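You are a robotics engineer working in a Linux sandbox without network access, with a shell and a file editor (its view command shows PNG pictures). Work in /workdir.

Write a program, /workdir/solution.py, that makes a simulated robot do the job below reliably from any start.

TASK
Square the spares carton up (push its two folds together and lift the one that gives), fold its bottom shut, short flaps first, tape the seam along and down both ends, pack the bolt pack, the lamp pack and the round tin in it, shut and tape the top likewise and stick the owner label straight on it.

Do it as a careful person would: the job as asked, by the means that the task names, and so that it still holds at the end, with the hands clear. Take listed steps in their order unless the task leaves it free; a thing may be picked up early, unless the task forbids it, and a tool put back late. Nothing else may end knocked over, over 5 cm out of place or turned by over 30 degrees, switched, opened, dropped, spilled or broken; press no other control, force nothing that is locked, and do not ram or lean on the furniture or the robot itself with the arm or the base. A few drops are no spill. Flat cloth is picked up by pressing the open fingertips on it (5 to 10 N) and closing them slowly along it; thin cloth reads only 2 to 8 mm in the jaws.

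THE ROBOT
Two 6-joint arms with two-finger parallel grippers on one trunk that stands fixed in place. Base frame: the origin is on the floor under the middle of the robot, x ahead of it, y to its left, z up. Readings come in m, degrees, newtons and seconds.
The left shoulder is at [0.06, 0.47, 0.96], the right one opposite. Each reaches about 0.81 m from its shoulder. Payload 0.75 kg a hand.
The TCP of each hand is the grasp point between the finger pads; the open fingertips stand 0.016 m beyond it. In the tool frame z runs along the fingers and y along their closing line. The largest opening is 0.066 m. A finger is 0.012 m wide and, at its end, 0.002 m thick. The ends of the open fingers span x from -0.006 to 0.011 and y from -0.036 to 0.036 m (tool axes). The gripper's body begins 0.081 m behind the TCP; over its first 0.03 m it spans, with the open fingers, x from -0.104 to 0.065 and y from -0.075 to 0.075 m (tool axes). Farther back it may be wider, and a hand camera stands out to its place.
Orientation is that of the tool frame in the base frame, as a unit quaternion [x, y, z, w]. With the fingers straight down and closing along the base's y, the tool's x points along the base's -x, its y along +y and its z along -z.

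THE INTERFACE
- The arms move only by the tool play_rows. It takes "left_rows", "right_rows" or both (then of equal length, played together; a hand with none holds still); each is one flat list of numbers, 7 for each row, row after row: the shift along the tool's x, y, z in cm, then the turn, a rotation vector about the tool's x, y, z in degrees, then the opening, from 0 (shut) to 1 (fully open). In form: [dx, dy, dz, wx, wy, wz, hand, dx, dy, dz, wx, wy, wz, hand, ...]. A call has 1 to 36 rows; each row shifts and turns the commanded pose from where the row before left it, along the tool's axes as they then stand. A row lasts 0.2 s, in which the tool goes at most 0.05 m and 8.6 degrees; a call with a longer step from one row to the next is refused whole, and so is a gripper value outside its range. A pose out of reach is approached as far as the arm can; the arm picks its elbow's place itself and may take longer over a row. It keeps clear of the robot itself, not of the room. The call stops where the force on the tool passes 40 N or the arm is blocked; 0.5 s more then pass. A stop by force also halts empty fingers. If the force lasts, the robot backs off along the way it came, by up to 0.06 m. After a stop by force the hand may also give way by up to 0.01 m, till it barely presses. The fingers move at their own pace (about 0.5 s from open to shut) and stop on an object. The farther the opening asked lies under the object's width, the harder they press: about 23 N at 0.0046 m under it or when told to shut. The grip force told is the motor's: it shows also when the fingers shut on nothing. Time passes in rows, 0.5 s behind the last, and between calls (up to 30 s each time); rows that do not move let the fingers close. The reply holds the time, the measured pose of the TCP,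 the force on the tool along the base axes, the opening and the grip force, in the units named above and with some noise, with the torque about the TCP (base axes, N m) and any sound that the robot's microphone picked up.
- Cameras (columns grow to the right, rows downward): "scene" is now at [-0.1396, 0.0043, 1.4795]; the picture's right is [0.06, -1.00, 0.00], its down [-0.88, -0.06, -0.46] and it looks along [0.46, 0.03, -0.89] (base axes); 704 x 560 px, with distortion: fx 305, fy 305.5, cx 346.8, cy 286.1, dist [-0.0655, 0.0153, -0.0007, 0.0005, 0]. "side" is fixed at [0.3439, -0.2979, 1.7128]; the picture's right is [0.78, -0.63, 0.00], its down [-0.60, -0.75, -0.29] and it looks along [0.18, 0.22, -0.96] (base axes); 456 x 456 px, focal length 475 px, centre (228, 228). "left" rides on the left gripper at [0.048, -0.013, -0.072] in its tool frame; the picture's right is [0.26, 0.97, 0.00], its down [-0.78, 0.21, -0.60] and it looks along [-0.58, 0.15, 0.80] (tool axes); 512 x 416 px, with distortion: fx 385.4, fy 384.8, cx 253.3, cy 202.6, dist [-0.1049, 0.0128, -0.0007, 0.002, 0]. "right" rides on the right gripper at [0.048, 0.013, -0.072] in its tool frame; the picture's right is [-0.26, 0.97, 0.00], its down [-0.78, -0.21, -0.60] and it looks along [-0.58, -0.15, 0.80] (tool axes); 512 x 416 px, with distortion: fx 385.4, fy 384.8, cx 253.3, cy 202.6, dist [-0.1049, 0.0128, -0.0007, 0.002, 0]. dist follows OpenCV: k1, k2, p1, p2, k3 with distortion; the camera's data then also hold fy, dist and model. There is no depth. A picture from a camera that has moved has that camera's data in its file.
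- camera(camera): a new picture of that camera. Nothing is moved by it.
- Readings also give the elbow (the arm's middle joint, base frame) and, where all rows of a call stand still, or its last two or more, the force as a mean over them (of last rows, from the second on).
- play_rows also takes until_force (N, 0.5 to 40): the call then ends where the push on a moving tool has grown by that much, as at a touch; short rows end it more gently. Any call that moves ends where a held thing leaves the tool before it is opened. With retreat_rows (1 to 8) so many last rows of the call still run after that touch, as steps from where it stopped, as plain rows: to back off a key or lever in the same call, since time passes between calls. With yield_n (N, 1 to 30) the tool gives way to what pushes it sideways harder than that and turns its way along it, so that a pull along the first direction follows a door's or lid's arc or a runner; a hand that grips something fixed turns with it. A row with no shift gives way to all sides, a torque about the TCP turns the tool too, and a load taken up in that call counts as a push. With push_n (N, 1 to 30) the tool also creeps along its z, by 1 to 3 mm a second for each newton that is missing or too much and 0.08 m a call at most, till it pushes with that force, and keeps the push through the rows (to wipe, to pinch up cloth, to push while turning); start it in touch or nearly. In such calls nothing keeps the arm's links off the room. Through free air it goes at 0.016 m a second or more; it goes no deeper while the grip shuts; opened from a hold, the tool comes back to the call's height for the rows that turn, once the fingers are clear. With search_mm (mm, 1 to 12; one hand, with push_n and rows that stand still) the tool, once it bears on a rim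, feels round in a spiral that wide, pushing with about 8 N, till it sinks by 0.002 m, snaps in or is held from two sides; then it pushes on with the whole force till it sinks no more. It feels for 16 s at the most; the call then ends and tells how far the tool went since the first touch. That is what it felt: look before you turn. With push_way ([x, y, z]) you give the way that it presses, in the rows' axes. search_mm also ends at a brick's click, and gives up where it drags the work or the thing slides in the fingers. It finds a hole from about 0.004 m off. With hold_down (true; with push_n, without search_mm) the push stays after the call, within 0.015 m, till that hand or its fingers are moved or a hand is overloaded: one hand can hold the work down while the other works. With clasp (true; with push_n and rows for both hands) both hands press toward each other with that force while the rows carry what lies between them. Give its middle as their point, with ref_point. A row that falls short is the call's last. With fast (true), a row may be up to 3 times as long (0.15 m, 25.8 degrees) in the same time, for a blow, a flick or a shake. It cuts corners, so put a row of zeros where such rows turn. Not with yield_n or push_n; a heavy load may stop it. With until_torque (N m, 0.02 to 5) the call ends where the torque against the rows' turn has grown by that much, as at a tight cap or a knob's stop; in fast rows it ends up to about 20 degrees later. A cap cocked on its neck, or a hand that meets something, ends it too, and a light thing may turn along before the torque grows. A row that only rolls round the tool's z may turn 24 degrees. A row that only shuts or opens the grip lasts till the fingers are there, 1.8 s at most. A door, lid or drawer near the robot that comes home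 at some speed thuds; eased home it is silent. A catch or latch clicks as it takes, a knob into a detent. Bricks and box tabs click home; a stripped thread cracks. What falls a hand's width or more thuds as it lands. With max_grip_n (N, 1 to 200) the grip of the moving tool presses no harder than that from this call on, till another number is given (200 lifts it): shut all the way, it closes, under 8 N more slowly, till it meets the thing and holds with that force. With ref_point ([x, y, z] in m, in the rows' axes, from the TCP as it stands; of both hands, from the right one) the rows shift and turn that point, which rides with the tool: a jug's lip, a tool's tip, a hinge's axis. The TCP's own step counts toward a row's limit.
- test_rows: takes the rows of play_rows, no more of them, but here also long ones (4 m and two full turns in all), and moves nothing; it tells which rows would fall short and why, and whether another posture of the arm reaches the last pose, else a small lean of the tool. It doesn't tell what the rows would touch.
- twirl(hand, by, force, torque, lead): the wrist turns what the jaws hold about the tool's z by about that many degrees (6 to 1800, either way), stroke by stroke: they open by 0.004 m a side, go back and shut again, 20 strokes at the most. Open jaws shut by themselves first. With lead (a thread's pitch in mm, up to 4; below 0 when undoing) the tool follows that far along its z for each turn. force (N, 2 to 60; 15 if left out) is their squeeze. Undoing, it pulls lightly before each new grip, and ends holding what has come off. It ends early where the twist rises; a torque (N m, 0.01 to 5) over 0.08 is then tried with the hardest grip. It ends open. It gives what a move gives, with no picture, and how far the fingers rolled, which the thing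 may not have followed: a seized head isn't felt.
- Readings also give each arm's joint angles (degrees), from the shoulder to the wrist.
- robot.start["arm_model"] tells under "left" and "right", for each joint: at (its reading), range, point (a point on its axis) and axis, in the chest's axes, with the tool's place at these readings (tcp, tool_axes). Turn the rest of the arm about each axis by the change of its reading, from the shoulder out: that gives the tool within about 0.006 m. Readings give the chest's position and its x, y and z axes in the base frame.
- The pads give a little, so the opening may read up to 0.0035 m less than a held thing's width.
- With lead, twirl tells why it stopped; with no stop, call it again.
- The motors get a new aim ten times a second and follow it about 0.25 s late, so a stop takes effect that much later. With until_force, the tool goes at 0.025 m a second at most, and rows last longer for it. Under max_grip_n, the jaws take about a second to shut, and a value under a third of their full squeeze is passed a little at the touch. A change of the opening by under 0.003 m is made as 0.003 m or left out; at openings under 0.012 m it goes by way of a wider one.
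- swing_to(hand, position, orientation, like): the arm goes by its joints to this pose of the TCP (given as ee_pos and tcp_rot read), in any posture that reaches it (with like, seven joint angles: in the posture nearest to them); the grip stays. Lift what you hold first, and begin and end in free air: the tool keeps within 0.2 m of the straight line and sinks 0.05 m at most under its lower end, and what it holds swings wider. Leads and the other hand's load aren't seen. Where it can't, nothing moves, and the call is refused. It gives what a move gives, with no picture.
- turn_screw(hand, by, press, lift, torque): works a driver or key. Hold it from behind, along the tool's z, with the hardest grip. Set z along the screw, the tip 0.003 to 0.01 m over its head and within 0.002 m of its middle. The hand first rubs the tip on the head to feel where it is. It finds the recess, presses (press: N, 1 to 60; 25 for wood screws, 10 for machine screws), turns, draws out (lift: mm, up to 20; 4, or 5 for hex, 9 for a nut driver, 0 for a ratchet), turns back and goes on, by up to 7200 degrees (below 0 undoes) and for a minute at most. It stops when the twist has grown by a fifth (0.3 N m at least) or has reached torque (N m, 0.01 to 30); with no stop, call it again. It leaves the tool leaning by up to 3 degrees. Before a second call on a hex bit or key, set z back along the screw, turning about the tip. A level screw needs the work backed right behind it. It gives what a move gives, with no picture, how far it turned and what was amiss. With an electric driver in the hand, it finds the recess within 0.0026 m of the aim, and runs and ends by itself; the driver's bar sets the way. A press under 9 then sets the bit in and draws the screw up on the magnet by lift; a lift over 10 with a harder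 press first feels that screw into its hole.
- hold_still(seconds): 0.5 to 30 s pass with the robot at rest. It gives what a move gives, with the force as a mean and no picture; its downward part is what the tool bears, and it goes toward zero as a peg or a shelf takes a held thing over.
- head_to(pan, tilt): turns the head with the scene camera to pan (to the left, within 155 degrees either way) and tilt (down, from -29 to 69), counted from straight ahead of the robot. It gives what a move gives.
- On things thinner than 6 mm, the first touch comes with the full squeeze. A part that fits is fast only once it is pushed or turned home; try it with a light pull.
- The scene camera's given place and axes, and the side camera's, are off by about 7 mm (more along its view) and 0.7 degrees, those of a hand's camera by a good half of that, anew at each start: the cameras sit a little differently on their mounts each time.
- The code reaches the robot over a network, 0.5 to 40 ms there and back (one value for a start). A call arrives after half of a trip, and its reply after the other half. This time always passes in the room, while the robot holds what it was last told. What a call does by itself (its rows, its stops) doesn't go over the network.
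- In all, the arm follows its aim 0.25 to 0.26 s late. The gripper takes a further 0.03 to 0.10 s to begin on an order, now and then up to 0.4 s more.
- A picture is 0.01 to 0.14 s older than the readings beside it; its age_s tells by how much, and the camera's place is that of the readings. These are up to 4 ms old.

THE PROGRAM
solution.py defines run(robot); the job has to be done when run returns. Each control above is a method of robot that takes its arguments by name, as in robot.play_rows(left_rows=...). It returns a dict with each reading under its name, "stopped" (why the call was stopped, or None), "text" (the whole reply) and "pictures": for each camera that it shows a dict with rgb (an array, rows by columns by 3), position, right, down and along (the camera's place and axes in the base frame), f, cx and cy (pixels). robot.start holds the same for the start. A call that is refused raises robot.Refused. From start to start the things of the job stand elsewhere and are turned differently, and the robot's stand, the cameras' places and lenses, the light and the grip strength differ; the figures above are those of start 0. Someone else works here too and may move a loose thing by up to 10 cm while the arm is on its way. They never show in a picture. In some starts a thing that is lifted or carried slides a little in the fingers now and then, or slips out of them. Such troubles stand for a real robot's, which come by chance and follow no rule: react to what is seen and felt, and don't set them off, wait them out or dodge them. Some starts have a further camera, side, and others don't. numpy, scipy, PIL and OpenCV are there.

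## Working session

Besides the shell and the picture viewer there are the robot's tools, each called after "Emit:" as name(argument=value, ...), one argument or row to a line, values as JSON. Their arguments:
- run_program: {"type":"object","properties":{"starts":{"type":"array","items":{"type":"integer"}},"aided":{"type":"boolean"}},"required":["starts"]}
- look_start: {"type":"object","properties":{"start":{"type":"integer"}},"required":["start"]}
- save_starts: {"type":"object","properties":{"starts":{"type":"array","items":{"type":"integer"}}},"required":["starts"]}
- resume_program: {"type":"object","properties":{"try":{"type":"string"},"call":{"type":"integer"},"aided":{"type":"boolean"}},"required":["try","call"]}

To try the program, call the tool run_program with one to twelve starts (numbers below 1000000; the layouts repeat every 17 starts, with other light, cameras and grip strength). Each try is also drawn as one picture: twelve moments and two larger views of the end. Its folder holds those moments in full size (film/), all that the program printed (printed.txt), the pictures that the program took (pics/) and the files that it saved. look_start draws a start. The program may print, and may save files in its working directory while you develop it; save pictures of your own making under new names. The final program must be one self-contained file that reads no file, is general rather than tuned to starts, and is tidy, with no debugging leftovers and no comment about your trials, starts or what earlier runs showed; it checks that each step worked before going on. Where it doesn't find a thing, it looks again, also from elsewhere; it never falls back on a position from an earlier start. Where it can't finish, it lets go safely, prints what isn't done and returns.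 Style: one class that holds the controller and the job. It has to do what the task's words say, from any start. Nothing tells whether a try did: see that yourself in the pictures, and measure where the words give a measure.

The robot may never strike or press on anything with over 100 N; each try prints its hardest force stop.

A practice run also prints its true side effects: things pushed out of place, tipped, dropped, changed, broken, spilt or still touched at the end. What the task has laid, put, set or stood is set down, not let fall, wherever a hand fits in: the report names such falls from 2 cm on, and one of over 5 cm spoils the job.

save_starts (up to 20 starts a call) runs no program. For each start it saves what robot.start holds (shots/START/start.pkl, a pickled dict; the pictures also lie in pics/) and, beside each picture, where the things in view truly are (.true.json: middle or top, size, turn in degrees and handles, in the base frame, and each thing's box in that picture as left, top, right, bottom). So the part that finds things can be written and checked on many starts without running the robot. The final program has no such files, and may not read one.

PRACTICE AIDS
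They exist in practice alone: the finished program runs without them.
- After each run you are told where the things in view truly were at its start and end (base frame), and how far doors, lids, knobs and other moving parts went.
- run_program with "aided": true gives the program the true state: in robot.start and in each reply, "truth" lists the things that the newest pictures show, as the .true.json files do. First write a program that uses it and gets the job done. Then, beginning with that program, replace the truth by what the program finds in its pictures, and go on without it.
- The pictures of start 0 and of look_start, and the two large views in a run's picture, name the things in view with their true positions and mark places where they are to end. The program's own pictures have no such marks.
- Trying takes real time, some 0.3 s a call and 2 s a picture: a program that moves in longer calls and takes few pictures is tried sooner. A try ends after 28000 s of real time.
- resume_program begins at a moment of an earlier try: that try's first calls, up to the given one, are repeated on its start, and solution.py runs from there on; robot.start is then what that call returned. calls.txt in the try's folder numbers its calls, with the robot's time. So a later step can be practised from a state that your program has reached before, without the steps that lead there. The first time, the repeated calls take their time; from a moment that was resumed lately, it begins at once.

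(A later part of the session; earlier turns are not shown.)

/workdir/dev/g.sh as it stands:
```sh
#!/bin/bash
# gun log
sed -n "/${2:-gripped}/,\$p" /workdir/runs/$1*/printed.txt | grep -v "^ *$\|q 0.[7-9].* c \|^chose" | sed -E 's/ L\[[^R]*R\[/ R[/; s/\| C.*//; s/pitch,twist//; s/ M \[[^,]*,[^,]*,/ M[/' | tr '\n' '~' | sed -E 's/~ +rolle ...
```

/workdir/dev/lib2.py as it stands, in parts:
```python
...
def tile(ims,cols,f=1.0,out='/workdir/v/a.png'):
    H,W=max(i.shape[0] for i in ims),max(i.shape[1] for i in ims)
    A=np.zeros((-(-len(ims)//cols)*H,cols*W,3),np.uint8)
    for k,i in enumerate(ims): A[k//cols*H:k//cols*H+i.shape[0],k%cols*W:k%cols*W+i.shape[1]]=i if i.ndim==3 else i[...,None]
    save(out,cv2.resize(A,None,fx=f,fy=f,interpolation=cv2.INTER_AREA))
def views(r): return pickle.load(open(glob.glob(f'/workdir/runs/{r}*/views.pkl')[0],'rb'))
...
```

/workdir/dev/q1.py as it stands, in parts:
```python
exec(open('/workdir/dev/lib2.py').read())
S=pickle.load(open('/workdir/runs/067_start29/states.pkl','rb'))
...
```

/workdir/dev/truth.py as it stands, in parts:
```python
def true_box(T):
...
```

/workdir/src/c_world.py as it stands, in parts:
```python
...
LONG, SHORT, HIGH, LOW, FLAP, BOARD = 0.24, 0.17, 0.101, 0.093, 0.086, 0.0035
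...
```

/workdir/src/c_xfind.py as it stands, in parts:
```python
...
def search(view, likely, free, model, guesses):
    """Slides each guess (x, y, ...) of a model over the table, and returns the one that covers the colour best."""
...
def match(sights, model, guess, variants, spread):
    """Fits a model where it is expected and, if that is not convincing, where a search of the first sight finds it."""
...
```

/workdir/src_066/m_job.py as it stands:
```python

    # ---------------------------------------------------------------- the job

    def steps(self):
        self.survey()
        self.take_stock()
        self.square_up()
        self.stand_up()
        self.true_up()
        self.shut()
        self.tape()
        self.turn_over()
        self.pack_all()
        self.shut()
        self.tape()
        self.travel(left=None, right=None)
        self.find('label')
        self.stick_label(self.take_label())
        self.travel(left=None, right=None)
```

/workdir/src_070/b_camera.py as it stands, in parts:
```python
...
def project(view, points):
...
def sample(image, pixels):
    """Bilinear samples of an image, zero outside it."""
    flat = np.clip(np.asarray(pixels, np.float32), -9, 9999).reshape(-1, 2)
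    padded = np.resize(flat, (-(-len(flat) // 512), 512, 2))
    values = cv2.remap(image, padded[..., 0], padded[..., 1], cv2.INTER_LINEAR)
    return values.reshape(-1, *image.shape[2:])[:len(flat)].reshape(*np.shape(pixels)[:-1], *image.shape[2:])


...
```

```bash
cd /workdir && cat > dev/tp.sh <<'EOF'
#!/bin/bash
# one line for each taping pass
for d in /workdir/runs/$1*; do echo "== $(basename $d)"; grep -v "^ *$" $d/printed.txt | python3 -c "
import sys,re
L=sys.stdin.read().split('\n'); out=''
for i,l in enumerate(L):
    if ' lifted ' in l and 'roller' in L[i+1]: out+='\n'+l.split()[0]
    m=re.search(r'heard: (.*)',l)
    if m and ('rip' in l or 'snap' in l): out+=' '+''.join(w[0].upper() for w in m[1].split(', '))
    m=re.match(r'#\d+ \[ ?(-0.136 -0.0[15]|0.136 -0.0[2-3]|0.136 -0.054 49|-0.035)',' '.join(l.split()))
    if m and 'roller' in L[i+1]:
        r=re.search(r'roller \[(.*?)\].*twist \[(.*?)\] lean (-?\d+)',L[i+1]); out+=' <'+r[1].replace(', ',' ')+'|'+' '.join(str(round(float(x))) for x in r[2].split(', '))+'>'
    m=re.search(r'tape the (\w+).*\[(\S+)',l)
    if m: out+=' '+m[1]+m[2][1:]
    if 'Stopped' in l: out+='\n'+l[:90]
print(out.strip())
"; done
EOF
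chmod +x dev/tp.sh; dev/tp.sh 080
```

```text
== 080_start37
#125 <-135 9 -60|-3 13 1> R <-135 9 -17|-3 13 1> RR <-30 3 11|-1 0 1> RRR R <137 16 -32|-4 -15 5> <136 15 -20|-4 -15 5> <135 17 -50|-5 -14 5> S seam.57 near.05 far.28
#312 R <-138 5 -61|-1 12 0> SR <-136 6 -17|-1 12 1> RR <-39 0 11|-1 0 2> RRR R <135 17 -40|-5 -15 4> <137 18 -36|-5 -16 6> <135 23 -67|-6 -16 6> S seam.56 near.55 far.47
== 080_start43
#122 <-135 5 -57|-2 12 1> R <-137 9 -15|-2 13 1> RR <-32 3 12|-1 1 0> RRR R <135 8 -33|-2 -12 2> <137 10 -24|-3 -13 2> <137 11 -53|-3 -13 2> S seam.58 near.52 far.25
#325 R <-137 -15 -60|4 10 2> <-135 -16 -16|4 9 2> SRR <-39 3 11|-1 2 -1> RRR R <136 -6 -32|1 -9 -3> <136 -4 -23|1 -9 -3> R <137 -2 -54|1 -10 -2> SRS seam.56 near.58 far.03
#370 R <-137 6 -61|-2 13 1> SR <-138 5 -18|-2 13 1> RR <-36 7 11|-1 1 0> RRR R <133 13 -28|-4 -11 1> <135 13 -22|-4 -12 2> <136 15 -52|-4 -13 2> S seam.55 near.59 far.45
== 080_start46
#230 R <-136 12 -53|-3 15 0> R <-134 12 -12|-3 15 1> RR <-33 3 11|-1 0 0> RRR R <136 20 -35|-5 -15 4> <136 20 -24|-5 -15 4> <136 22 -55|-5 -15 4> S seam.58 near.57 far.08
#419 R <-138 11 -63|-2 14 0> SR <-137 11 -19|-2 13 0> RR <-39 -1 11|-2 0 1> RRR R <57 18 16|-4 10 -3> <63 18 14|-3 5 -2> <52 40 16|-12 13 3> S seam.57 near.01 far.48
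#469 R <-136 14 -62|-4 15 0> SR <-137 15 -19|-4 15 0> RRR <-37 -2 11|-2 -1 2> RRR R <52 20 16|-4 9 -2> <57 17 14|-3 4 -2> R <47 44 17|-13 12 5> S seam.58 near.01 far.44
#518 R <-137 12 -61|-3 16 0> SR <-137 12 -18|-3 17 0> RRR <-36 -2 11|-2 -1 2> RRR R <53 19 15|-4 8 -3> <59 16 13|-2 3 -3> R <47 43 17|-12 10 4> S seam.58 near.02 far.49
Stopped, as the tape does not cover the seam and both ends. Not done: taping the top, labe
== 080_start57
#117 R <-135 9 -54|-3 14 0> R <-135 9 -11|-3 14 0> RR <-32 3 11|0 1 0> RRR R <136 20 -36|-5 -14 5> <137 17 -26|-5 -15 5> <136 20 -56|-6 -14 5> S seam.57 near.51 far.1
#302 R <-136 3 -65|-1 13 0> SR <-138 6 -21|-1 14 0> R RR <-32 1 11|-1 0 1> RRR R <135 12 -38|-3 -13 2> <137 15 -30|-4 -14 4> <134 17 -61|-4 -13 4> S seam.56 near.5 far.14
```

```bash
cd /workdir && cat > dev/ends.py <<'EOF'
exec(open('/workdir/dev/lib2.py').read())
def flat(v,c,part):
    e=LONG/2+BOARD; top=(HIGH+BOARD)/2; ys=np.arange(-.07,.07,.001)
    if part=='top': P=[[x,y,top] for x in np.arange(-e,e,.002) for y in ys]
    else: P=[[e if part=='near' else -e,y,top-d] for d in np.arange(0,.1,.001) for y in ys]
    im=np.clip(sample(v.rgb,project(v,c.p+np.array(P)@c.R.T)).reshape(-1,len(ys),3)*1.5,0,255).astype(np.uint8).copy()
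    im[::10,70]=(0,255,0); 
    if part!='top': im[::20,:8]=(0,255,0)
    return im
ims=[]
for d in sorted(glob.glob(f'/workdir/runs/{sys.argv[1]}*')):
    r=os.path.basename(d); V=views(r)
    for a,v in zip(V,V[1:]):
        c=true_box(a.truth)
        if v.camera=='right' and a.camera=='scene' and c is not None and c.flaps[0,1]>85 and c.flaps[0,3]>85 and v.n-a.n<=4 and np.linalg.norm(v.p-(c.p+c.R@[-.21,.12,.15]))<.07:
            im=np.vstack([flat(v,c,'far')[::-1],flat(a,c,'top'),flat(a,c,'near')]).copy()
            cv2.putText(im,f'{r[9:]}#{v.n}',(2,12),0,.45,(255,255,0),1); ims.append(im)
tile(ims,min(9,len(ims)))
EOF
rm -f v/a.png; timeout 300 python3 dev/ends.py 080
```

```text
(no output)
```

View /workdir/v/a.png

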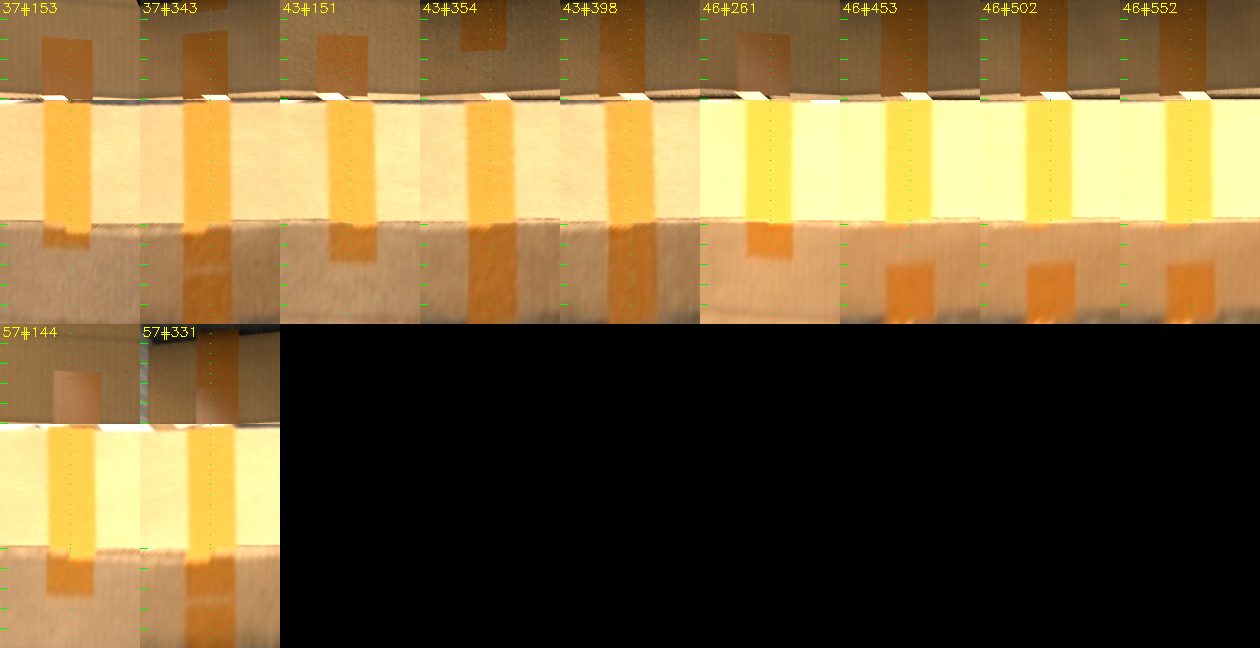

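```bash
cd /workdir && wc -l src/*.py && cat mk && cat src/j_tape.py
```

```text
   153 src/a_geom.py
   138 src/b_camera.py
   112 src/c_world.py
   187 src/c_xfind.py
   241 src/d_motion.py
   124 src/e_see.py
   141 src/f_plan.py
   140 src/g_find.py
   202 src/h_square.py
   196 src/i_fold.py
   162 src/j_tape.py
   111 src/k_pack.py
    82 src/l_label.py
    41 src/m_job.py
  2030 total
#!/bin/bash
cd /workdir; cat dev/dog.py src/[a-y]*.py dev/truth.py dev/dev.py "$@" > solution.py; python3 -m py_compile solution.py; grep -n "^ *while " solution.py; true

    # ----------------------------------------------------------------- taping

    def gun_ways(self, spot, held, back=0.0):
        """The waypoints that reach the lying gun by a spot of its handle and raise it on its head, and the hand's swivel.

        On the way to the third one the gun turns in the jaws, until the fingers lean along the handle by `held`."""
        gun, options = self.things['gun'], []
        for tilt, swivel in itertools.product((0, 6, 12, 20), range(0, -23, -2)):
            G = rz(swivel - back) @ gun.R
            hold = way(gun.p + gun.R @ spot, G @ gun_grip(spot, tilt).R, 0.05)
            ways = [moved(hold, 0.08 * Z), hold]
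            for share, over in ((0, 0), (0.33, 0), (0.67, 0), (1, 0), (1.4, 0.05)):
                pitch = held - tilt + share * (64 - held + tilt)
                p = hold.p - G[:, 0] * max(0, hold.p[0] - 0.47) * min(1, pitch / 64)
                p[2] = TABLE - 0.002 + over - ((GUN_SKIN - spot) @ ry(pitch)[2]).min()
                ways.append(way(p, rz(-50 * share) @ G @ ry(pitch) @ gun_grip(spot, held).R, 0.0))
            options.append((1e-4 * abs(swivel) + 2e-4 * tilt, ways, (ways, swivel)))
        return self.choose('right', options, self.around('gun'), 0.008)

    def carry_gun(self, spot, tilt):
        """Notes how the hand sits on the gun."""
        arm = self.arm['right']
        grip = self.gun_grip = gun_grip(spot, tilt)
        arm.load = (GUN_MASS, (GUN_BALANCE - grip.p) @ grip.R)
        arm.held, arm.nose = (GUN_SKIN - grip.p) @ grip.R, (ROLLER - grip.p) @ grip.R

    def take_gun(self):
        """Takes the gun with the fingers leant along its handle, so that they can keep it from twisting."""
        tilt = 35 if self.box.p[2] > TABLE + HIGH else 41
        ways, _ = self.grasp('right', 'gun', lambda: self.gun_ways(GUN_GRIP, tilt), 0.022, 10)
        self.locate_carton(self.look('scene'))
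        self.arm['right'].load = (GUN_MASS / 2, O)
        self.move(right=ways[2], speed=0.06)
        self.note('raised')
        self.jaws(200, right=0.0)
        self.carry_gun(GUN_GRIP, tilt)
        self.note('regripped')
        self.move(right=ways[3:], speed=0.08)
        self.note('lifted')

    def see_gun_in_hand(self):
        """Looks how the gun has settled in the jaws."""
        (p, R), grip, view = self.pose('right'), self.gun_grip, self.look('scene')

        def model(x):
            return [p + (part - x[:3]) @ gun_grip(x[:3], x[3]).R @ R.T for part in KINDS['gun'].parts]

        sight = (view, coloured(view, KINDS['gun'].colours), view.free)
        x, quality = max((fit_outline([sight], model, [*grip.p, grip.tilt + more], (0.008, 0.001, 0.004, 8))
                          for more in (5, 15, -5)), key=lambda fit: fit[1])
        self.note(f'  gun in hand {(x * [1000, 1000, 1000, 1]).round(1)} q {quality:.2f}', None)
        if quality > 0.4:
            self.carry_gun(x[:3], x[3])
        self.note('in hand')

    def put_gun_back(self):
        ways, self.gun_swivel = self.gun_ways(self.gun_grip.p, self.gun_grip.tilt, self.gun_swivel)
        self.travel(but=('gun',), right=ways[:1:-1])
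        self.move(right=ways[-2:1:-1], speed=0.08)
        self.note('on its head')
        self.unload('right')
        self.move(right=moved(ways[1], 0, 0.0), speed=0.06, options={'max_grip_n': 10})
        self.note('laid')
        self.jaws(200, right=0.05)
        self.move(right=ways[0])
        G = rz(heading(np.cross(Z, ways[1].R[:, 1])))
        self.things['gun'] = way(ways[1].p - G @ self.gun_grip.p, G)

    def roller_at(self, along, height, lean, push=(0, 0)):
        """The waypoint that sets the gun's roller over the seam, its handle leant the way of the run.

        A push on an end of the carton twists the gun about the fingers, so the hand turns that much against it."""
        run, grip = self.box.R[:, 0], self.gun_grip
        G = frame(np.cross(Z, run), x=-Z * cos(lean) - run * sin(lean))
        spot = self.box.p + along * run + (HIGH / 2 + BOARD / 2 + height) * Z
        return way(spot + G @ (grip.p - ROLLER), G @ grip.R @ rz(2.4 * push[0]), None, push[0] * run + push[1] * Z)

    def roll(self, *stops, speed=0.04):
        """Takes the roller through stops given as for roller_at."""
        self.move(speed=speed, spin=22, right=[self.roller_at(*stop) for stop in stops])
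        self.note(f'{np.round(stops[-1][:3], 3)}')

    def start_tape(self, force):
        """Lays the tape up the far end and onto the top, clear of the step where the long flaps end."""
        r, far = ROLLER_RADIUS, -LONG / 2 - BOARD - ROLLER_RADIUS
        beside = [(far - 0.02, 0.035, 24), (far - 0.02, -0.005, 16), (far - 0.015, -0.056, 8)]
        self.travel(but=('gun',), right=[self.roller_at(*stop) for stop in
                                         (*beside, (far, r, 0), (-far, r, 15), (-far, -0.05, 55))])
        self.see_gun_in_hand()
        self.roll(*beside, speed=0.1)
        self.settle('right')
        self.roll((far, -0.056, 8, (1, 0)), (far, -0.054, 14, (force, 0)))
        self.roll((far, -0.01, 17, (force, 0)))
        self.roll((far - 0.012, -0.002, 8), (far - 0.006, r + 0.014, 4))
        self.see_gun_in_hand()
        self.roll((far + 0.027, r + 0.012, 0), (far + 0.032, r, 0, (0.5, -6)), (-0.035, r, 0, (0.5, -7)))

    def end_tape(self, force):
        """Lays the tape on to the near end and down it, and cuts it with the blade."""
        r, near = ROLLER_RADIUS, LONG / 2 + BOARD + ROLLER_RADIUS
        self.roll((near - 0.042, r, 4, (0.5, -7)), (near - 0.02, r, 12, (0, -4)), speed=0.05)
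        self.roll((near, r, 35), (near + 0.008, 0.002, 52), (near + 0.008, -0.026, 56))
        self.roll((near, -0.027, 56, (-1, 0)), (near, -0.034, 50, (-force, 0)))
        self.roll((near, -0.022, 50, (-force, 0)))
        self.roll((near, -0.054, 49, (-force, 0)), speed=0.03)
        for lean in (42, 37, 32, 27):
            self.roll((near + 3e-4 * (42 - lean), -0.054, lean, (-4.5, 0)))
            if 'snap' in self.sounds:
                break
        self.roll((near + 0.04, -0.045, 40), (near + 0.05, 0.04, 20), speed=0.08)

    def tape_seam(self, force):
        """Rolls the tape up the far end, along the seam and down the near end, pressing on the ends with this force."""
        self.start_tape(force)
        w = flap(self.box, 3, -42)
        rest = self.flap_push(3, 90, frame(w.along * sin(-20) - w.reach * cos(-20), y=w.face), 0.0, 0.03, 0.02)
        self.move(speed=0.08, left=[self.shifted('left', 0.015 * Z), moved(rest, 0.015 * Z), rest,
                                    way(rest.p, rest.R, push=-12 * Z)])
        self.end_tape(force)

    def tape_gaps(self):
        """Looks at the seam and both ends, and names those where the tape's line looks like the board beside it."""
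        def spots(along, down):
            line = np.column_stack(np.broadcast_arrays(along, 0.0, (HIGH + BOARD) / 2 - down))
            return self.box.p + (line + np.outer((-0.009, 0.009, -0.05, 0.05), Y)[:, None]) @ self.box.R.T

        end, downs, scene = LONG / 2 + BOARD, np.linspace(0.012, 0.034, 6), self.look('scene')
        eyes = [self.box.p + self.box.R @ [-0.21, across, 0.15] for across in (0.12, 0.16, 0.08)]
        far, gaps = self.inspect('right', spots(-end, downs).mean((0, 1)), eyes), []
        for part, view, points in (('the seam', scene, spots(np.linspace(-0.11, 0.11, 23), 0.0)),
                                   ('the near end', scene, spots(end, downs)), ('the far end', far, spots(-end, downs))):
            tint = tints(view, points)
            change = np.linalg.norm(tint[:2, None] - tint[None, 2:], axis=-1).max(1).mean(0)
            self.note(f'  tape {part} {np.sort(change)[[0, 1, 2, -1]].round(2)}', None)
            if (change < 0.07).mean() > 0.2:
                gaps.append(part)
        return gaps

    def tape(self):
        """Tapes the flaps that the left hand holds shut and puts the gun back; once more if tape is missing."""
        for again in range(3):
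            if again:
                self.travel(right=None)
                self.find('gun', hands=('right',))
            if not self.arm['left'].push.any():
                self.hold_flaps((70, 90))
            try:
                self.take_gun()
                self.tape_seam(5.0 + again / 2)
            except RuntimeError:
                if len(self.arm['right'].held):
                    raise
                self.release('right')
                continue
            self.move(left=self.shifted('left', [0, 0.03, 0.05]))
            self.put_gun_back()
            self.travel(left=None)
            self.find_carton()
            if not self.tape_gaps():
                return
        raise RuntimeError('the tape does not cover the seam and both ends')
```

```bash
cd /workdir && cat src/m_job.py && cat dev/w.py && cat dev/dev.py | head -80
```

```text
    # ---------------------------------------------------------------- the job

    def stand_clear(self):
        """Puts what the hands hold back where it was taken, lets go of all else and parks the arms."""
        for hand, arm in self.arm.items():
            if len(arm.held) or np.abs(arm.q - PARKED).max() > 5:
                self.move(**{hand: self.shifted(hand, O)})
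                if not len(arm.held):
                    self.release(hand)
                    continue
                self.move(speed=0.08, **{hand: self.eased(hand, self.shifted(hand, 0.1 * Z))})
                if arm.load[0] == GUN_MASS:
                    self.put_gun_back()
                else:
                    self.travel(**{hand: arm.back})
                    self.move(speed=0.05, **{hand: arm.back})
                    self.release(hand)
        self.travel(left=None, right=None)

    def work(self):
        """Does the steps of the job in their order; where one fails, lets go and tells what is not done."""
        steps = [('looking the table over', self.survey, self.take_stock),
                 ('squaring the carton up', self.square_up, self.stand_up, self.true_up),
                 ('folding the bottom shut', self.shut), ('taping the bottom', self.tape),
                 ('packing', self.turn_over, self.pack_all),
                 ('folding the top shut', self.shut), ('taping the top', self.tape), ('labelling', self.label)]
        for k, (_, *parts) in enumerate(steps):
            try:
                for part in parts:
                    part()
            except Exception as trouble:
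                self.note(traceback.format_exc()[-1500:], None)
                print(f'Stopped, as {trouble}. Not done:', ', '.join(step[0] for step in steps[k:]))
                return self.give_up()

    def give_up(self):
        try:
            self.stand_clear()
        except Exception as trouble:
            print(f'The hands are not clear, as {trouble}.')
WATCH = ['round tin', 'lamp pack', 'bolt pack', 'owner label']
def main(b):
    b.work()
    b.see('end', ['scene'])
QUIET = True

import pickle, time, traceback
np.set_printoptions(precision=4, suppress=True, linewidth=200)
DOWN = frame(-Z, Y)
class Spy:
    def __init__(self, robot, n=0):
        self.r, self.n, self.start, self.Refused = robot, n, robot.start, robot.Refused
        self.truth = robot.start.get('truth', [])
    def __getattr__(self, name):
        f = getattr(self.r, name)
        def g(**k):
            r = f(**k)
            self.n += 1
            self.truth = r.get('truth', self.truth)
            extra = [l for l in r['text'].split('\n') if l and not l.startswith(('t:', 'left_', 'right_', 'left joints', 'right joints', 'chest', 'head', 'taken', 'stops so far'))]
            if extra: print(f'   #{self.n}', ' / '.join(extra).replace(' (the readings are from after the stop); the commanded pose is now the measured one', '')[:200])
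            return r
        return g

class Dev(Packer):
    def __init__(self, robot, resume=None, call=0):
        Packer.__init__(self, Spy(robot, call))
        self.states = {}
        if resume:
            import glob
            S = pickle.load(open(glob.glob(f'/workdir/runs/{resume}*/states.pkl')[0], 'rb'))
            k = max(n for n in S if n <= call)
            self.__dict__.update(pickle.loads(S[k]))
            self.states = {n: v for n, v in S.items() if n <= k}
            for a in self.arm.values(): a.__dict__.setdefault('held', np.zeros((0, 3))); a.__dict__.setdefault('nose', np.zeros(3))
    def keep(self):
        self.states[self.robot.n] = pickle.dumps({k: v for k, v in self.__dict__.items() if k not in ('robot', 'reply', 'states') and not k.startswith('_') and not callable(v)})
    def play(self, paths, **o):
        r = Packer.play(self, paths, **o)
        self.keep()
        return r
    def move(self, speed=0.15, spin=35.0, options=None, **goals):
        try:
            return Packer.move(self, speed, spin, options, **goals)
        except RuntimeError:
            for h, g in goals.items():
                print('   from', h, self.arm[h].q.round())
                for w in (g if isinstance(g, list) else [g])[:14]:
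                    q = self.solve(h, w.p, w.R); print('   ', w.p, None if q is None else q.round())
            raise
    def look(self, camera):
        v = Packer.look(self, camera)
        v.truth, v.n = self.T(), self.robot.n
        v.tools = {h: self.pose(h) for h in HANDS}
        self._views = getattr(self, '_views', []) + [v]
        return v
    def T(self):
        return {t['name'].replace('spares carton', '').strip(): t for t in self.robot.truth}
    def see(self, tag, cams=(), hands=HANDS):
        for c in cams: self.robot.camera(camera=c) if c == 'side' else self.look(c)
        T = self.T()
        s = f"#{self.robot.n} {tag}"
        for h in hands:
            p, R = self.pose(h)
            s += f" {h[0].upper()}{(p*1000).round().astype(int)}e{((p-self.aim(h)[0])*1000).round().astype(int)}F{np.round(self.force(h)).astype(int)}w{self.width(h)*1000:.0f}"
        c = true_box(T)
        if c: s += ' | ' + show(c)
        s += ' ' + ' '.join(''.join(w[0] for w in n.split()[:2]) + f"{t['now']:.0f}" for n, t in sorted(T.items()) if 'flap' in n and abs(t['now']) > 1.5)
        for n in WATCH:
            if n in T and np.abs(np.subtract(T[n]['centre'], LAST.get(n, 0))).max() > .002:
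                LAST[n] = T[n]['centre']; s += f" {n[:4]}{(np.array(T[n]['centre'])*1000).round().astype(int)}y{T[n]['yaw']:.0f}"
        print(' '.join(s.split()).replace('[ ', '['), flush=True)
        self.keep()
        return T

def run(robot):
    b = Dev(robot, *RESUME)
    try:
        main(b)
    except Exception:
        print(''.join(traceback.format_exc().splitlines(True)[-12:]))
    pickle.dump(b.states, open('states.pkl', 'wb'))
    b.keep(); pickle.dump(b.states, open('states.pkl', 'wb'))
    pickle.dump(getattr(b, '_views', []), open('views.pkl', 'wb'))
    if QUIET: print('\n' * 3000)
```

```bash
cd /workdir && dev/g.sh 080_start46 | tail -75 | cut -c1-200
```

```text
 #479 heard: rip rip rip
#479 [-0.035 0.012 0. ] R[490 -82 1042]e[4 -2 17]F[7 2 12]w22 ro [-37 -2 11] grip [-64 -12 -2] [-2.2 -0.9 2] lean -1 M[ -0.23] w 0.0218 22.4
 #481 heard: rip rip rip
#481 [0.116 0.012 12. ] R[317 -3 1045]e[3 -1 17]F[5 5 7]w22 ro [105 -2 11] grip [-64 -13 -2] [-2.1 0.4 0] lean 13 M[ 0.19] w 0.0218 21.9
#482 [0.144 -0.026 56. ] R[166 69 951]e[-2 6 20]F[1 -6 6]w24 ro [110 12 13] grip [-60 -13 -2] [-5.9 10.6 0] lean 66 M[ 1.2] w 0.0238 23.9
 #483 heard: rip
#483 [0.136 -0.034 50. ] R[214 47 945]e[25 -7 7]F[0 10 -4]w23 ro [52 20 16] grip [-60 -13 -3] [-4.4 9.3 -2] lean 69 M[ 0.27] w 0.0233 24.0
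#484 [0.136 -0.022 50. ] R[215 46 956]e[26 -8 7]F[1 -1 -7]w22 ro [57 17 14] grip [-60 -13 -2] [-3.0 4.2 -2] lean 65 M[ 0.08] w 0.0221 23.3
 #485 heard: rip
#485 [0.136 -0.054 49. ] R[215 47 928]e[24 -6 8]F[0 2 5]w24 ro [47 44 17] grip [-59 -14 -1] [-13.0 11.8 5] lean 74 M[ 0.7] w 0.0242 23.6
#486 [0.136 -0.054 42. ] R[229 40 947]e[21 -5 14]F[1 7 0]w25 ro [46 53 17] grip [-58 -13 0] [-17.1 13.7 5] lean 68 M[ 0.83] w 0.025 23.8
#487 [0.137 -0.054 37. ] R[241 34 955]e[21 -6 14]F[0 10 1]w25 ro [40 61 18] grip [-58 -13 0] [-19.9 15.1 5] lean 65 M[ 0.65] w 0.0254 24.0
#488 [0.138 -0.054 32. ] R[255 28 961]e[22 -6 13]F[0 9 0]w26 ro [35 74 19] grip [-58 -13 0] [-24.3 15.7 7] lean 62 M[ 0.61] w 0.0259 24.2
 #489 heard: snap
#489 [0.14 -0.054 27. ] R[266 21 965]e[20 -7 12]F[0 8 -1]w25 ro [45 100 17] grip [-57 -12 1] [-32.2 12.9 11] lean 57 M[ 0.39] w 0.025 24.6
#490 [0.186 0.04 20. ] R[226 38 1056]e[1 0 3]F[0 1 -10]w22 ro [184 19 21] grip [-68 -13 -2] [-5.9 -2.4 3] lean 18 M[ -0.2] w 0.0221 24.1
#494 on its head R[516 -379 881]e[1 1 1]F[0 0 2]w22 ro [-382 243 -83] grip [-65 -18 0] [-3.7 -1.4 -40] lean 46 M[ -0.21] w 0.0221 23.7
#495 laid R[625 -389 750]e[-1 3 2]F[-15 -1 9]w22 ro [-524 189 -76] grip [-51 -16 1] [-46.0 0.5 0] lean 90 M[ -0.02] w 0.0218 8.5
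 carton by scene: C[422 -51 772] h155 r0 t0 s89 q 0.91
#499 seen R[628 -390 828]e[1 1 1]F[12 2 -2]w50 
 tape the seam [0.58 0.58 0.58 0.61]
 tape the near end [0.01 0.02 0.02 0.11]
 tape the far end [0.44 0.5 0.53 0.55]
#506 astride R[294 -470 1057]e[0 0 -1]F[4 1 2]w66 
#514 gripped R[627 -389 745]e[-5 1 -5]F[-10 -2 1]w22 
 carton by scene: C[423 -53 772] h156 r0 t0 s89 q 0.84
#516 raised R[526 -380 872]e[-1 0 0]F[11 2 -5]w22 ro [-390 237 -83] grip [-57 -18 2] [-5.9 -1.2 -38] lean 49 M[ -0.02] w 0.0223 10.7
#517 regripped R[525 -380 872]e[-2 0 0]F[12 1 -5]w22 ro [-388 238 -83] grip [-57 -18 2] [-0.6 -1.3 -38] lean 48 M[ -0.01] w 0.0218 23.3
#518 lifted R[467 -375 970]e[-1 -1 1]F[10 1 -4]w22 ro [-189 341 -48] grip [-59 -13 2] [-0.7 0.3 -37] lean 12 M[ 0.02] w 0.0218 23.5
 gun in hand [-54.2 -16.8 1.1 43.2] q 0.72
#520 in hand R[518 -96 1049]e[-5 3 4]F[1 1 -8]w22 ro [-157 -1 26] grip [-59 -13 -2] [-2.6 -0.1 0] lean 24 M[ -0.35] w 0.0218 22.7
#521 [-0.151 -0.056 8. ] R[567 -122 969]e[2 -3 1]F[-12 -5 -5]w22 ro [-158 12 -62] grip [-60 -13 -2] [-3.0 0.3 1] lean 9 M[ -0.12] w 0.0218 22.4
 #525 heard: rip
#525 [-0.136 -0.054 14. ] R[530 -102 971]e[-3 2 2]F[18 3 -6]w26 ro [-137 12 -61] grip [-63 -11 -3] [-3.1 16.2 0] lean 15 M[ 1.17] w 0.0257 24.0
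 #526 heard: snap rip
#526 [-0.136 -0.01 17. ] R[520 -97 1013]e[-3 2 1]F[9 -2 -8]w26 ro [-137 12 -18] grip [-63 -11 -3] [-3.3 16.8 0] lean 18 M[ 1.02] w 0.0259 24.1
#527 [-0.142 0.026 4. ] R[569 -121 1050]e[-1 0 1]F[-12 -6 -8]w22 ro [-147 -20 15] grip [-66 -12 -5] [6.7 1.6 -1] lean 5 M[ 0.08] w 0.0218 22.6
 gun in hand [-50.7 -16.9 -4.8 50.2] q 0.60
#528 in hand R[569 -121 1050]e[-1 0 1]F[-12 -6 -8]w22 ro [-147 -20 15] grip [-66 -12 -5] [-0.3 1.6 -1] lean 5 M[ 0.07] w 0.0218 22.6
 #529 heard: rip rip rip
#529 [-0.035 0.012 0. ] R[490 -79 1044]e[2 -2 15]F[8 3 11]w22 ro [-36 -2 11] grip [-67 -13 -5] [-1.9 -1.3 2] lean -1 M[ -0.25] w 0.0218 23.2
 #531 heard: rip rip rip
#531 [0.116 0.012 12. ] R[316 1 1047]e[2 0 15]F[4 5 6]w22 ro [108 1 11] grip [-66 -12 -5] [-2.3 0.2 1] lean 12 M[ 0.05] w 0.0216 22.9
#532 [0.144 -0.026 56. ] R[165 75 954]e[-1 7 19]F[1 -6 7]w24 ro [113 9 12] grip [-62 -13 -5] [-5.1 10.2 -1] lean 66 M[ 1.2] w 0.0235 24.1
 #533 heard: rip
#533 [0.136 -0.034 50. ] R[215 52 948]e[28 -7 8]F[-1 10 -4]w23 ro [53 19 15] grip [-62 -13 -6] [-3.7 7.5 -3] lean 68 M[ 0.23] w 0.0226 23.9
#534 [0.136 -0.022 50. ] R[216 51 958]e[29 -7 6]F[0 0 -8]w22 ro [59 16 13] grip [-63 -14 -6] [-2.4 2.7 -3] lean 64 M[ 0.0] w 0.0221 23.4
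 #535 heard: rip
#535 [0.136 -0.054 49. ] R[217 52 931]e[28 -6 8]F[-1 2 4]w24 ro [47 43 17] grip [-61 -13 -5] [-12.3 10.5 4] lean 73 M[ 0.68] w 0.0238 24.5
#536 [0.136 -0.054 42. ] R[231 45 951]e[24 -5 14]F[1 10 1]w25 ro [48 55 16] grip [-61 -13 -3] [-17.3 12.4 5] lean 66 M[ 0.85] w 0.0247 24.2
#537 [0.137 -0.054 37. ] R[242 39 959]e[23 -5 14]F[0 9 0]w25 ro [45 62 16] grip [-61 -13 -3] [-20.0 13.7 5] lean 63 M[ 0.59] w 0.0252 24.4
#538 [0.138 -0.054 32. ] R[254 32 964]e[22 -6 12]F[1 9 -1]w25 ro [48 86 16] grip [-60 -13 -2] [-26.8 12.5 9] lean 59 M[ 0.34] w 0.0252 23.6
 #539 heard: snap
#539 [0.14 -0.054 27. ] R[264 28 972]e[19 -4 15]F[2 8 0]w24 ro [56 101 19] grip [-60 -13 -1] [-32.7 10.1 10] lean 54 M[ 0.43] w 0.024 24.0
#540 [0.186 0.04 20. ] R[226 42 1059]e[1 1 2]F[-1 0 -10]w22 ro [182 7 23] grip [-69 -13 -7] [-2.0 -2.5 3] lean 19 M[ -0.24] w 0.0221 21.0
#544 on its head R[505 -377 892]e[0 0 2]F[2 0 2]w22 ro [-364 250 -85] grip [-67 -18 -4] [-2.4 -2.1 -45] lean 41 M[ -0.25] w 0.0221 20.6
#545 laid R[627 -388 748]e[-1 1 4]F[-16 -1 7]w22 ro [-528 189 -76] grip [-53 -17 -1] [-50.1 -0.1 0] lean 90 M[ 0.04] w 0.0218 8.9
 carton by scene: C[421 -51 772] h155 r0 t0 s89 q 0.91
#549 seen R[628 -390 827]e[0 0 3]F[13 2 -1]w50 
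 tape the seam [0.58 0.58 0.58 0.61]
 tape the near end [0.02 0.02 0.02 0.13]
 tape the far end [0.49 0.54 0.55 0.59]
Traceback (most recent call last):
 File "solution.py" line 2026 in work
 part()
 



^^
 File "solution.py" line 1802 in tape
 raise RuntimeError('the tape does not cover the seam and both ends')
RuntimeError: the tape does not cover the seam and both ends
Stopped as the tape does not cover the seam and both ends. Not done: taping the top labelling
#557 end R[293 -470 1058]e[-1 0 1]F[5 0 3]w66
```

```bash
cd /workdir && cat src/d_motion.py
```

```text
class Packer:
    """The controller of both arms, and the job."""

    def __init__(self, robot):
        self.robot = robot
        self.reply = robot.start
        self.head = None
        self.box = None
        self.edge = 0.19
        self.depth = None
        self.gun_grip = None
        self.gun_swivel = 0.0
        self.things = {}
        self.sounds = ''
        self.arm = {}
        for hand in HANDS:
            arm = self.arm[hand] = SimpleNamespace(
                offset=np.zeros(6), shift=np.zeros(3), mount=np.zeros(6), slip=np.zeros(6), push=np.zeros(3),
                load=(0.0, np.zeros(3)), held=np.zeros((0, 3)), nose=np.zeros(3), back=None, grip=self.width(hand),
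                command=self.reading(hand))
            arm.q = self.joints(hand)

    # -------------------------------------------------------------- the arms

    def reading(self, hand):
        return (np.array(self.reply[hand + '_ee_pos']),
                Rotation.from_quat(self.reply[hand + '_tcp_rot']).as_matrix())

    def width(self, hand):
        return float(self.reply[hand + '_gripper_width'])

    def force(self, hand):
        return np.array(self.reply[hand + '_force'])

    def read_joints(self, hand):
        """The joint readings, sharpened by the finer reading of the TCP."""
        q = np.delete(np.array(self.reply[hand + '_joint angles'], float), 2)
        p, _, points, axes = chain(hand, q)
        J = np.radians(np.cross(axes, p - points).T)
        return q + J.T @ np.linalg.solve(J @ J.T + 4e-6 * np.eye(3), self.reading(hand)[0] - p)

    def joints(self, hand):
        return self.read_joints(hand) + self.arm[hand].offset

    def placed(self, hand, q):
        p, R = fk(hand, q)
        return p + self.arm[hand].shift, R

    def pose(self, hand):
        """Where the tool truly is."""
        return self.placed(hand, self.joints(hand))

    def aim(self, hand):
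        """Where the tool was last sent."""
        return self.placed(hand, self.arm[hand].q)

    def miss(self, hand):
        return self.pose(hand)[0] - self.aim(hand)[0]

    def solve(self, hand, p, R, near=None):
        return ik(hand, p - self.arm[hand].shift, R, near)

    def lead(self, hand, q, slip, push):
        """How far the command must lead the joints against friction, weight and a wanted push."""
        p, R, points, axes = chain(hand, q)
        mass, centre = self.arm[hand].load

        def torque(at, force):
            return (np.cross(at - points, force) * axes).sum(1)

        own = (torque((points[1] + points[2]) / 2, -7.85 * Z) * [1, 1, 0, 0, 0, 0]
               + torque((points[2] + points[3]) / 2, -7.36 * Z) * [1, 1, 1, 0, 0, 0]
               + torque(points[3] + R @ [-0.015, 0, 0.09], -7.36 * Z))
        carried = torque(p + R @ centre, -9.81 * mass * Z)
        return (slip * (FRICTION + LOAD_FRICTION * np.abs(own + carried)) - DROOP * own
                + np.degrees((torque(p + R @ self.arm[hand].nose, push) - carried) / STIFFNESS))

    def rows_for(self, paths):
        """The rows for lists of (joints, opening, push) of equal length, and the step that each row belongs to."""
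        rows, steps = {hand: [] for hand in paths}, []
        for k, states in enumerate(zip(*paths.values())):
            moves = {}
            for hand, (q, grip, push) in zip(paths, states):
                arm = self.arm[hand]
                arm.slip, arm.q, arm.push = np.clip(arm.slip + (q - arm.q) / 0.15, -1, 1), q, push
                (p0, R0), arm.command = arm.command, fk(hand, q - arm.offset + self.lead(hand, q, arm.slip, push))
                moves[hand] = (R0, arm.command[0] - p0, turn_of(R0.T @ arm.command[1]), np.clip(grip / JAW, 0, 1))
            parts = 1 + int(max(max(np.linalg.norm(d) / 0.049, np.linalg.norm(w) / 8.5) for _, d, w, _ in moves.values()))
            steps += [k] * parts
            for hand, (R0, d, w, opening) in moves.items():
                rows[hand] += [[*((R0 @ turned(w * i / parts)).T @ d * 100 / parts), *(w / parts), opening]
                               for i in range(parts)]
        return rows, steps

    def play(self, paths, **options):
        """Plays lists of (joints, opening, push), one list a hand. Returns why it stopped, or None.

        A flap that gives way in the jaws counts with the robot as a lost thing; the hands go on after such a stop."""
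        count, self.sounds = max(len(path) for path in paths.values()), ''
        paths = {hand: path + path[-1:] * (count - len(path)) for hand, path in paths.items()}
        for _ in range(6):
            rows, steps = self.rows_for(paths)
            for part in np.array_split(np.arange(len(steps)), -(-len(steps) // 36)):
                self.reply = self.robot.play_rows(
                    **{hand + '_rows': [float(v) for i in part for v in rows[hand][i]] for hand in paths}, **options)
                self.sounds += ' '.join(re.findall('heard: (.*)', self.reply['text']))
                short = re.search(r'out of reach.*?row (\d+)', self.reply['text'])
                stopped = self.reply['stopped'] or (short and 'a pose was out of reach')
                if stopped:
                    break
            row = re.search(r'stopped in row (\d+)', self.reply['text']) or short
            last = part[min(int(row[1]), len(part)) - 1 if row else -1]
            for hand in paths:
                self.arm[hand].grip = rows[hand][last][6] * JAW
            if stopped:
                self.take_over(paths, HANDS if self.reply['stopped'] else paths)
            if 'left the tool' not in str(stopped):
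                break
            for hand in paths:
                if len(self.arm[hand].held):
                    self.reply = self.robot.hold_still(seconds=1.0)
                    if self.width(hand) < 0.012:
                        self.unload(hand)
                        raise RuntimeError(f'the {hand} hand lost what it held')
            paths = {hand: path[steps[last]:] for hand, path in paths.items()}
        return stopped

    def take_over(self, moving, halted):
        """Starts afresh from the measured poses, as the robot does after a stop; a resting hand presses again."""
        for hand in halted:
            arm = self.arm[hand]
            arm.command = self.reading(hand)
            if hand in moving:
                arm.q, arm.slip, arm.push = self.joints(hand), np.zeros(6), np.zeros(3)
        for hand in set(halted) - set(moving):
            arm = self.arm[hand]
            rows, _ = self.rows_for({hand: [(arm.q, arm.grip, arm.push)]})
            self.reply = self.robot.play_rows(**{hand + '_rows': np.ravel(rows[hand]).tolist()})

    def swing_to(self, hand, q):
        """Goes to a posture by the robot's own way. Returns why it stopped, or None."""
        arm = self.arm[hand]
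        aim = q - arm.offset + self.lead(hand, q, arm.slip, O)
        p, R = fk(hand, aim)
        self.reply = self.robot.swing_to(hand=hand, position=p.tolist(), like=np.insert(aim, 2, 0).tolist(),
                                         orientation=Rotation.from_matrix(R).as_quat().tolist())
        arm.q, arm.command = q, (p, R)
        self.note('swung')
        if self.reply['stopped']:
            self.take_over([hand], HANDS)
        return self.reply['stopped']

    def traverse(self, hand, path):
        """Plays one hand's path; where the wrist is nearly straight, rows leave its way open, so it goes by its joints."""
        skipped = []
        for straight, steps in itertools.groupby(path, lambda step: abs(step[0][4]) < 13):
            steps = list(steps)
            if straight:
                skipped = steps
                continue
            try:
                stopped = skipped and self.swing_to(hand, steps[0][0])
            except self.robot.Refused:
                stopped = self.play({hand: skipped})
            stopped = stopped or self.play({hand: steps})
            if stopped:
                return stopped
        return None

    def plan(self, goals, speed, spin, start=None):
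        """Joint paths along straight lines through the waypoints, the hands in step; None if out of reach."""
        state, paths = {}, {hand: [] for hand in goals}
        for hand in goals:
            arm = self.arm[hand]
            q = arm.q if start is None else start[hand]
            state[hand] = (q, way(*self.placed(hand, q), arm.grip, arm.push))
        for k in range(max(len(ways) for ways in goals.values())):
            legs = {}
            for hand, ways in goals.items():
                a, b = state[hand][1], ways[min(k, len(ways) - 1)]
                legs[hand] = (a, b, turn_of(a.R.T @ b.R))
            count = max(1, int(np.ceil(5 * max(max(np.linalg.norm(b.p - a.p) / speed, np.linalg.norm(w) / spin)
                                               for a, b, w in legs.values()) - 1e-6)))
            for hand, (a, b, w) in legs.items():
                q, grip = state[hand][0], a.grip if b.grip is None else b.grip
                for t in np.arange(1, count + 1) / count:
                    before, q = q, self.solve(hand, a.p + t * (b.p - a.p), a.R @ turned(t * w), q)
                    if margin(q) < 0 or np.abs(q - before).max() > 50:
                        return None
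                    paths[hand].append((q, grip, a.push + t * (b.push - a.push)))
                state[hand] = (q, way(b.p, b.R, grip, b.push))
        return paths

    def move(self, speed=0.15, spin=35.0, options=None, **goals):
        """Moves one hand or both through waypoints. Returns why it stopped, or None."""
        goals = {hand: ways if isinstance(ways, list) else [ways] for hand, ways in goals.items()}
        paths = self.plan(goals, speed, spin)
        if paths is None:
            raise RuntimeError('a pose is out of reach of the ' + ' or '.join(goals) + ' arm')
        return self.play(paths, **(options or {}))

    def swing(self, **goals):
        """Moves by the joints to postures, given as (joints, opening)."""
        return self.play({hand: self.sweep(hand, self.arm[hand].q, q, self.arm[hand].grip if grip is None else grip)
                          for hand, (q, grip) in goals.items()})

    def trim(self, *hands, gain=0.7):
        """In free air: learns from the miss how the robot's command differs from the one kept here."""
        for hand in hands:
            arm = self.arm[hand]
            (p, R), (p0, R0) = fk(hand, self.read_joints(hand)), fk(hand, arm.q - arm.offset)
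            arm.command = (arm.command[0] + gain * (p - p0), turned(gain * turn_of(R @ R0.T)) @ arm.command[1])

    def settle(self, *hands, within=0.0012, tries=3):
        """In free air: corrects the hands until they are where they were sent."""
        for _ in range(tries):
            paths = {}
            for hand in hands:
                arm = self.arm[hand]
                if within < np.linalg.norm(self.miss(hand)) < 0.025:
                    self.trim(hand)
                    paths[hand] = [(arm.q, arm.grip, arm.push)]
                    arm.q = self.joints(hand)
            if not paths:
                return
            self.play(paths)

    def jaws(self, force=None, **openings):
        """Opens or shuts the jaws where they are."""
        options = {} if force is None else {'max_grip_n': force}
        return self.play({hand: [(self.arm[hand].q, grip, self.arm[hand].push)] * 2
                          for hand, grip in openings.items()}, **options)

    def shifted(self, hand, by, grip=None):
        p, R = self.aim(hand)
        return way(p + by, R, grip)

    def unload(self, hand):
        arm = self.arm[hand]
        arm.load, arm.held, arm.nose = (0.0, np.zeros(3)), np.zeros((0, 3)), np.zeros(3)
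```

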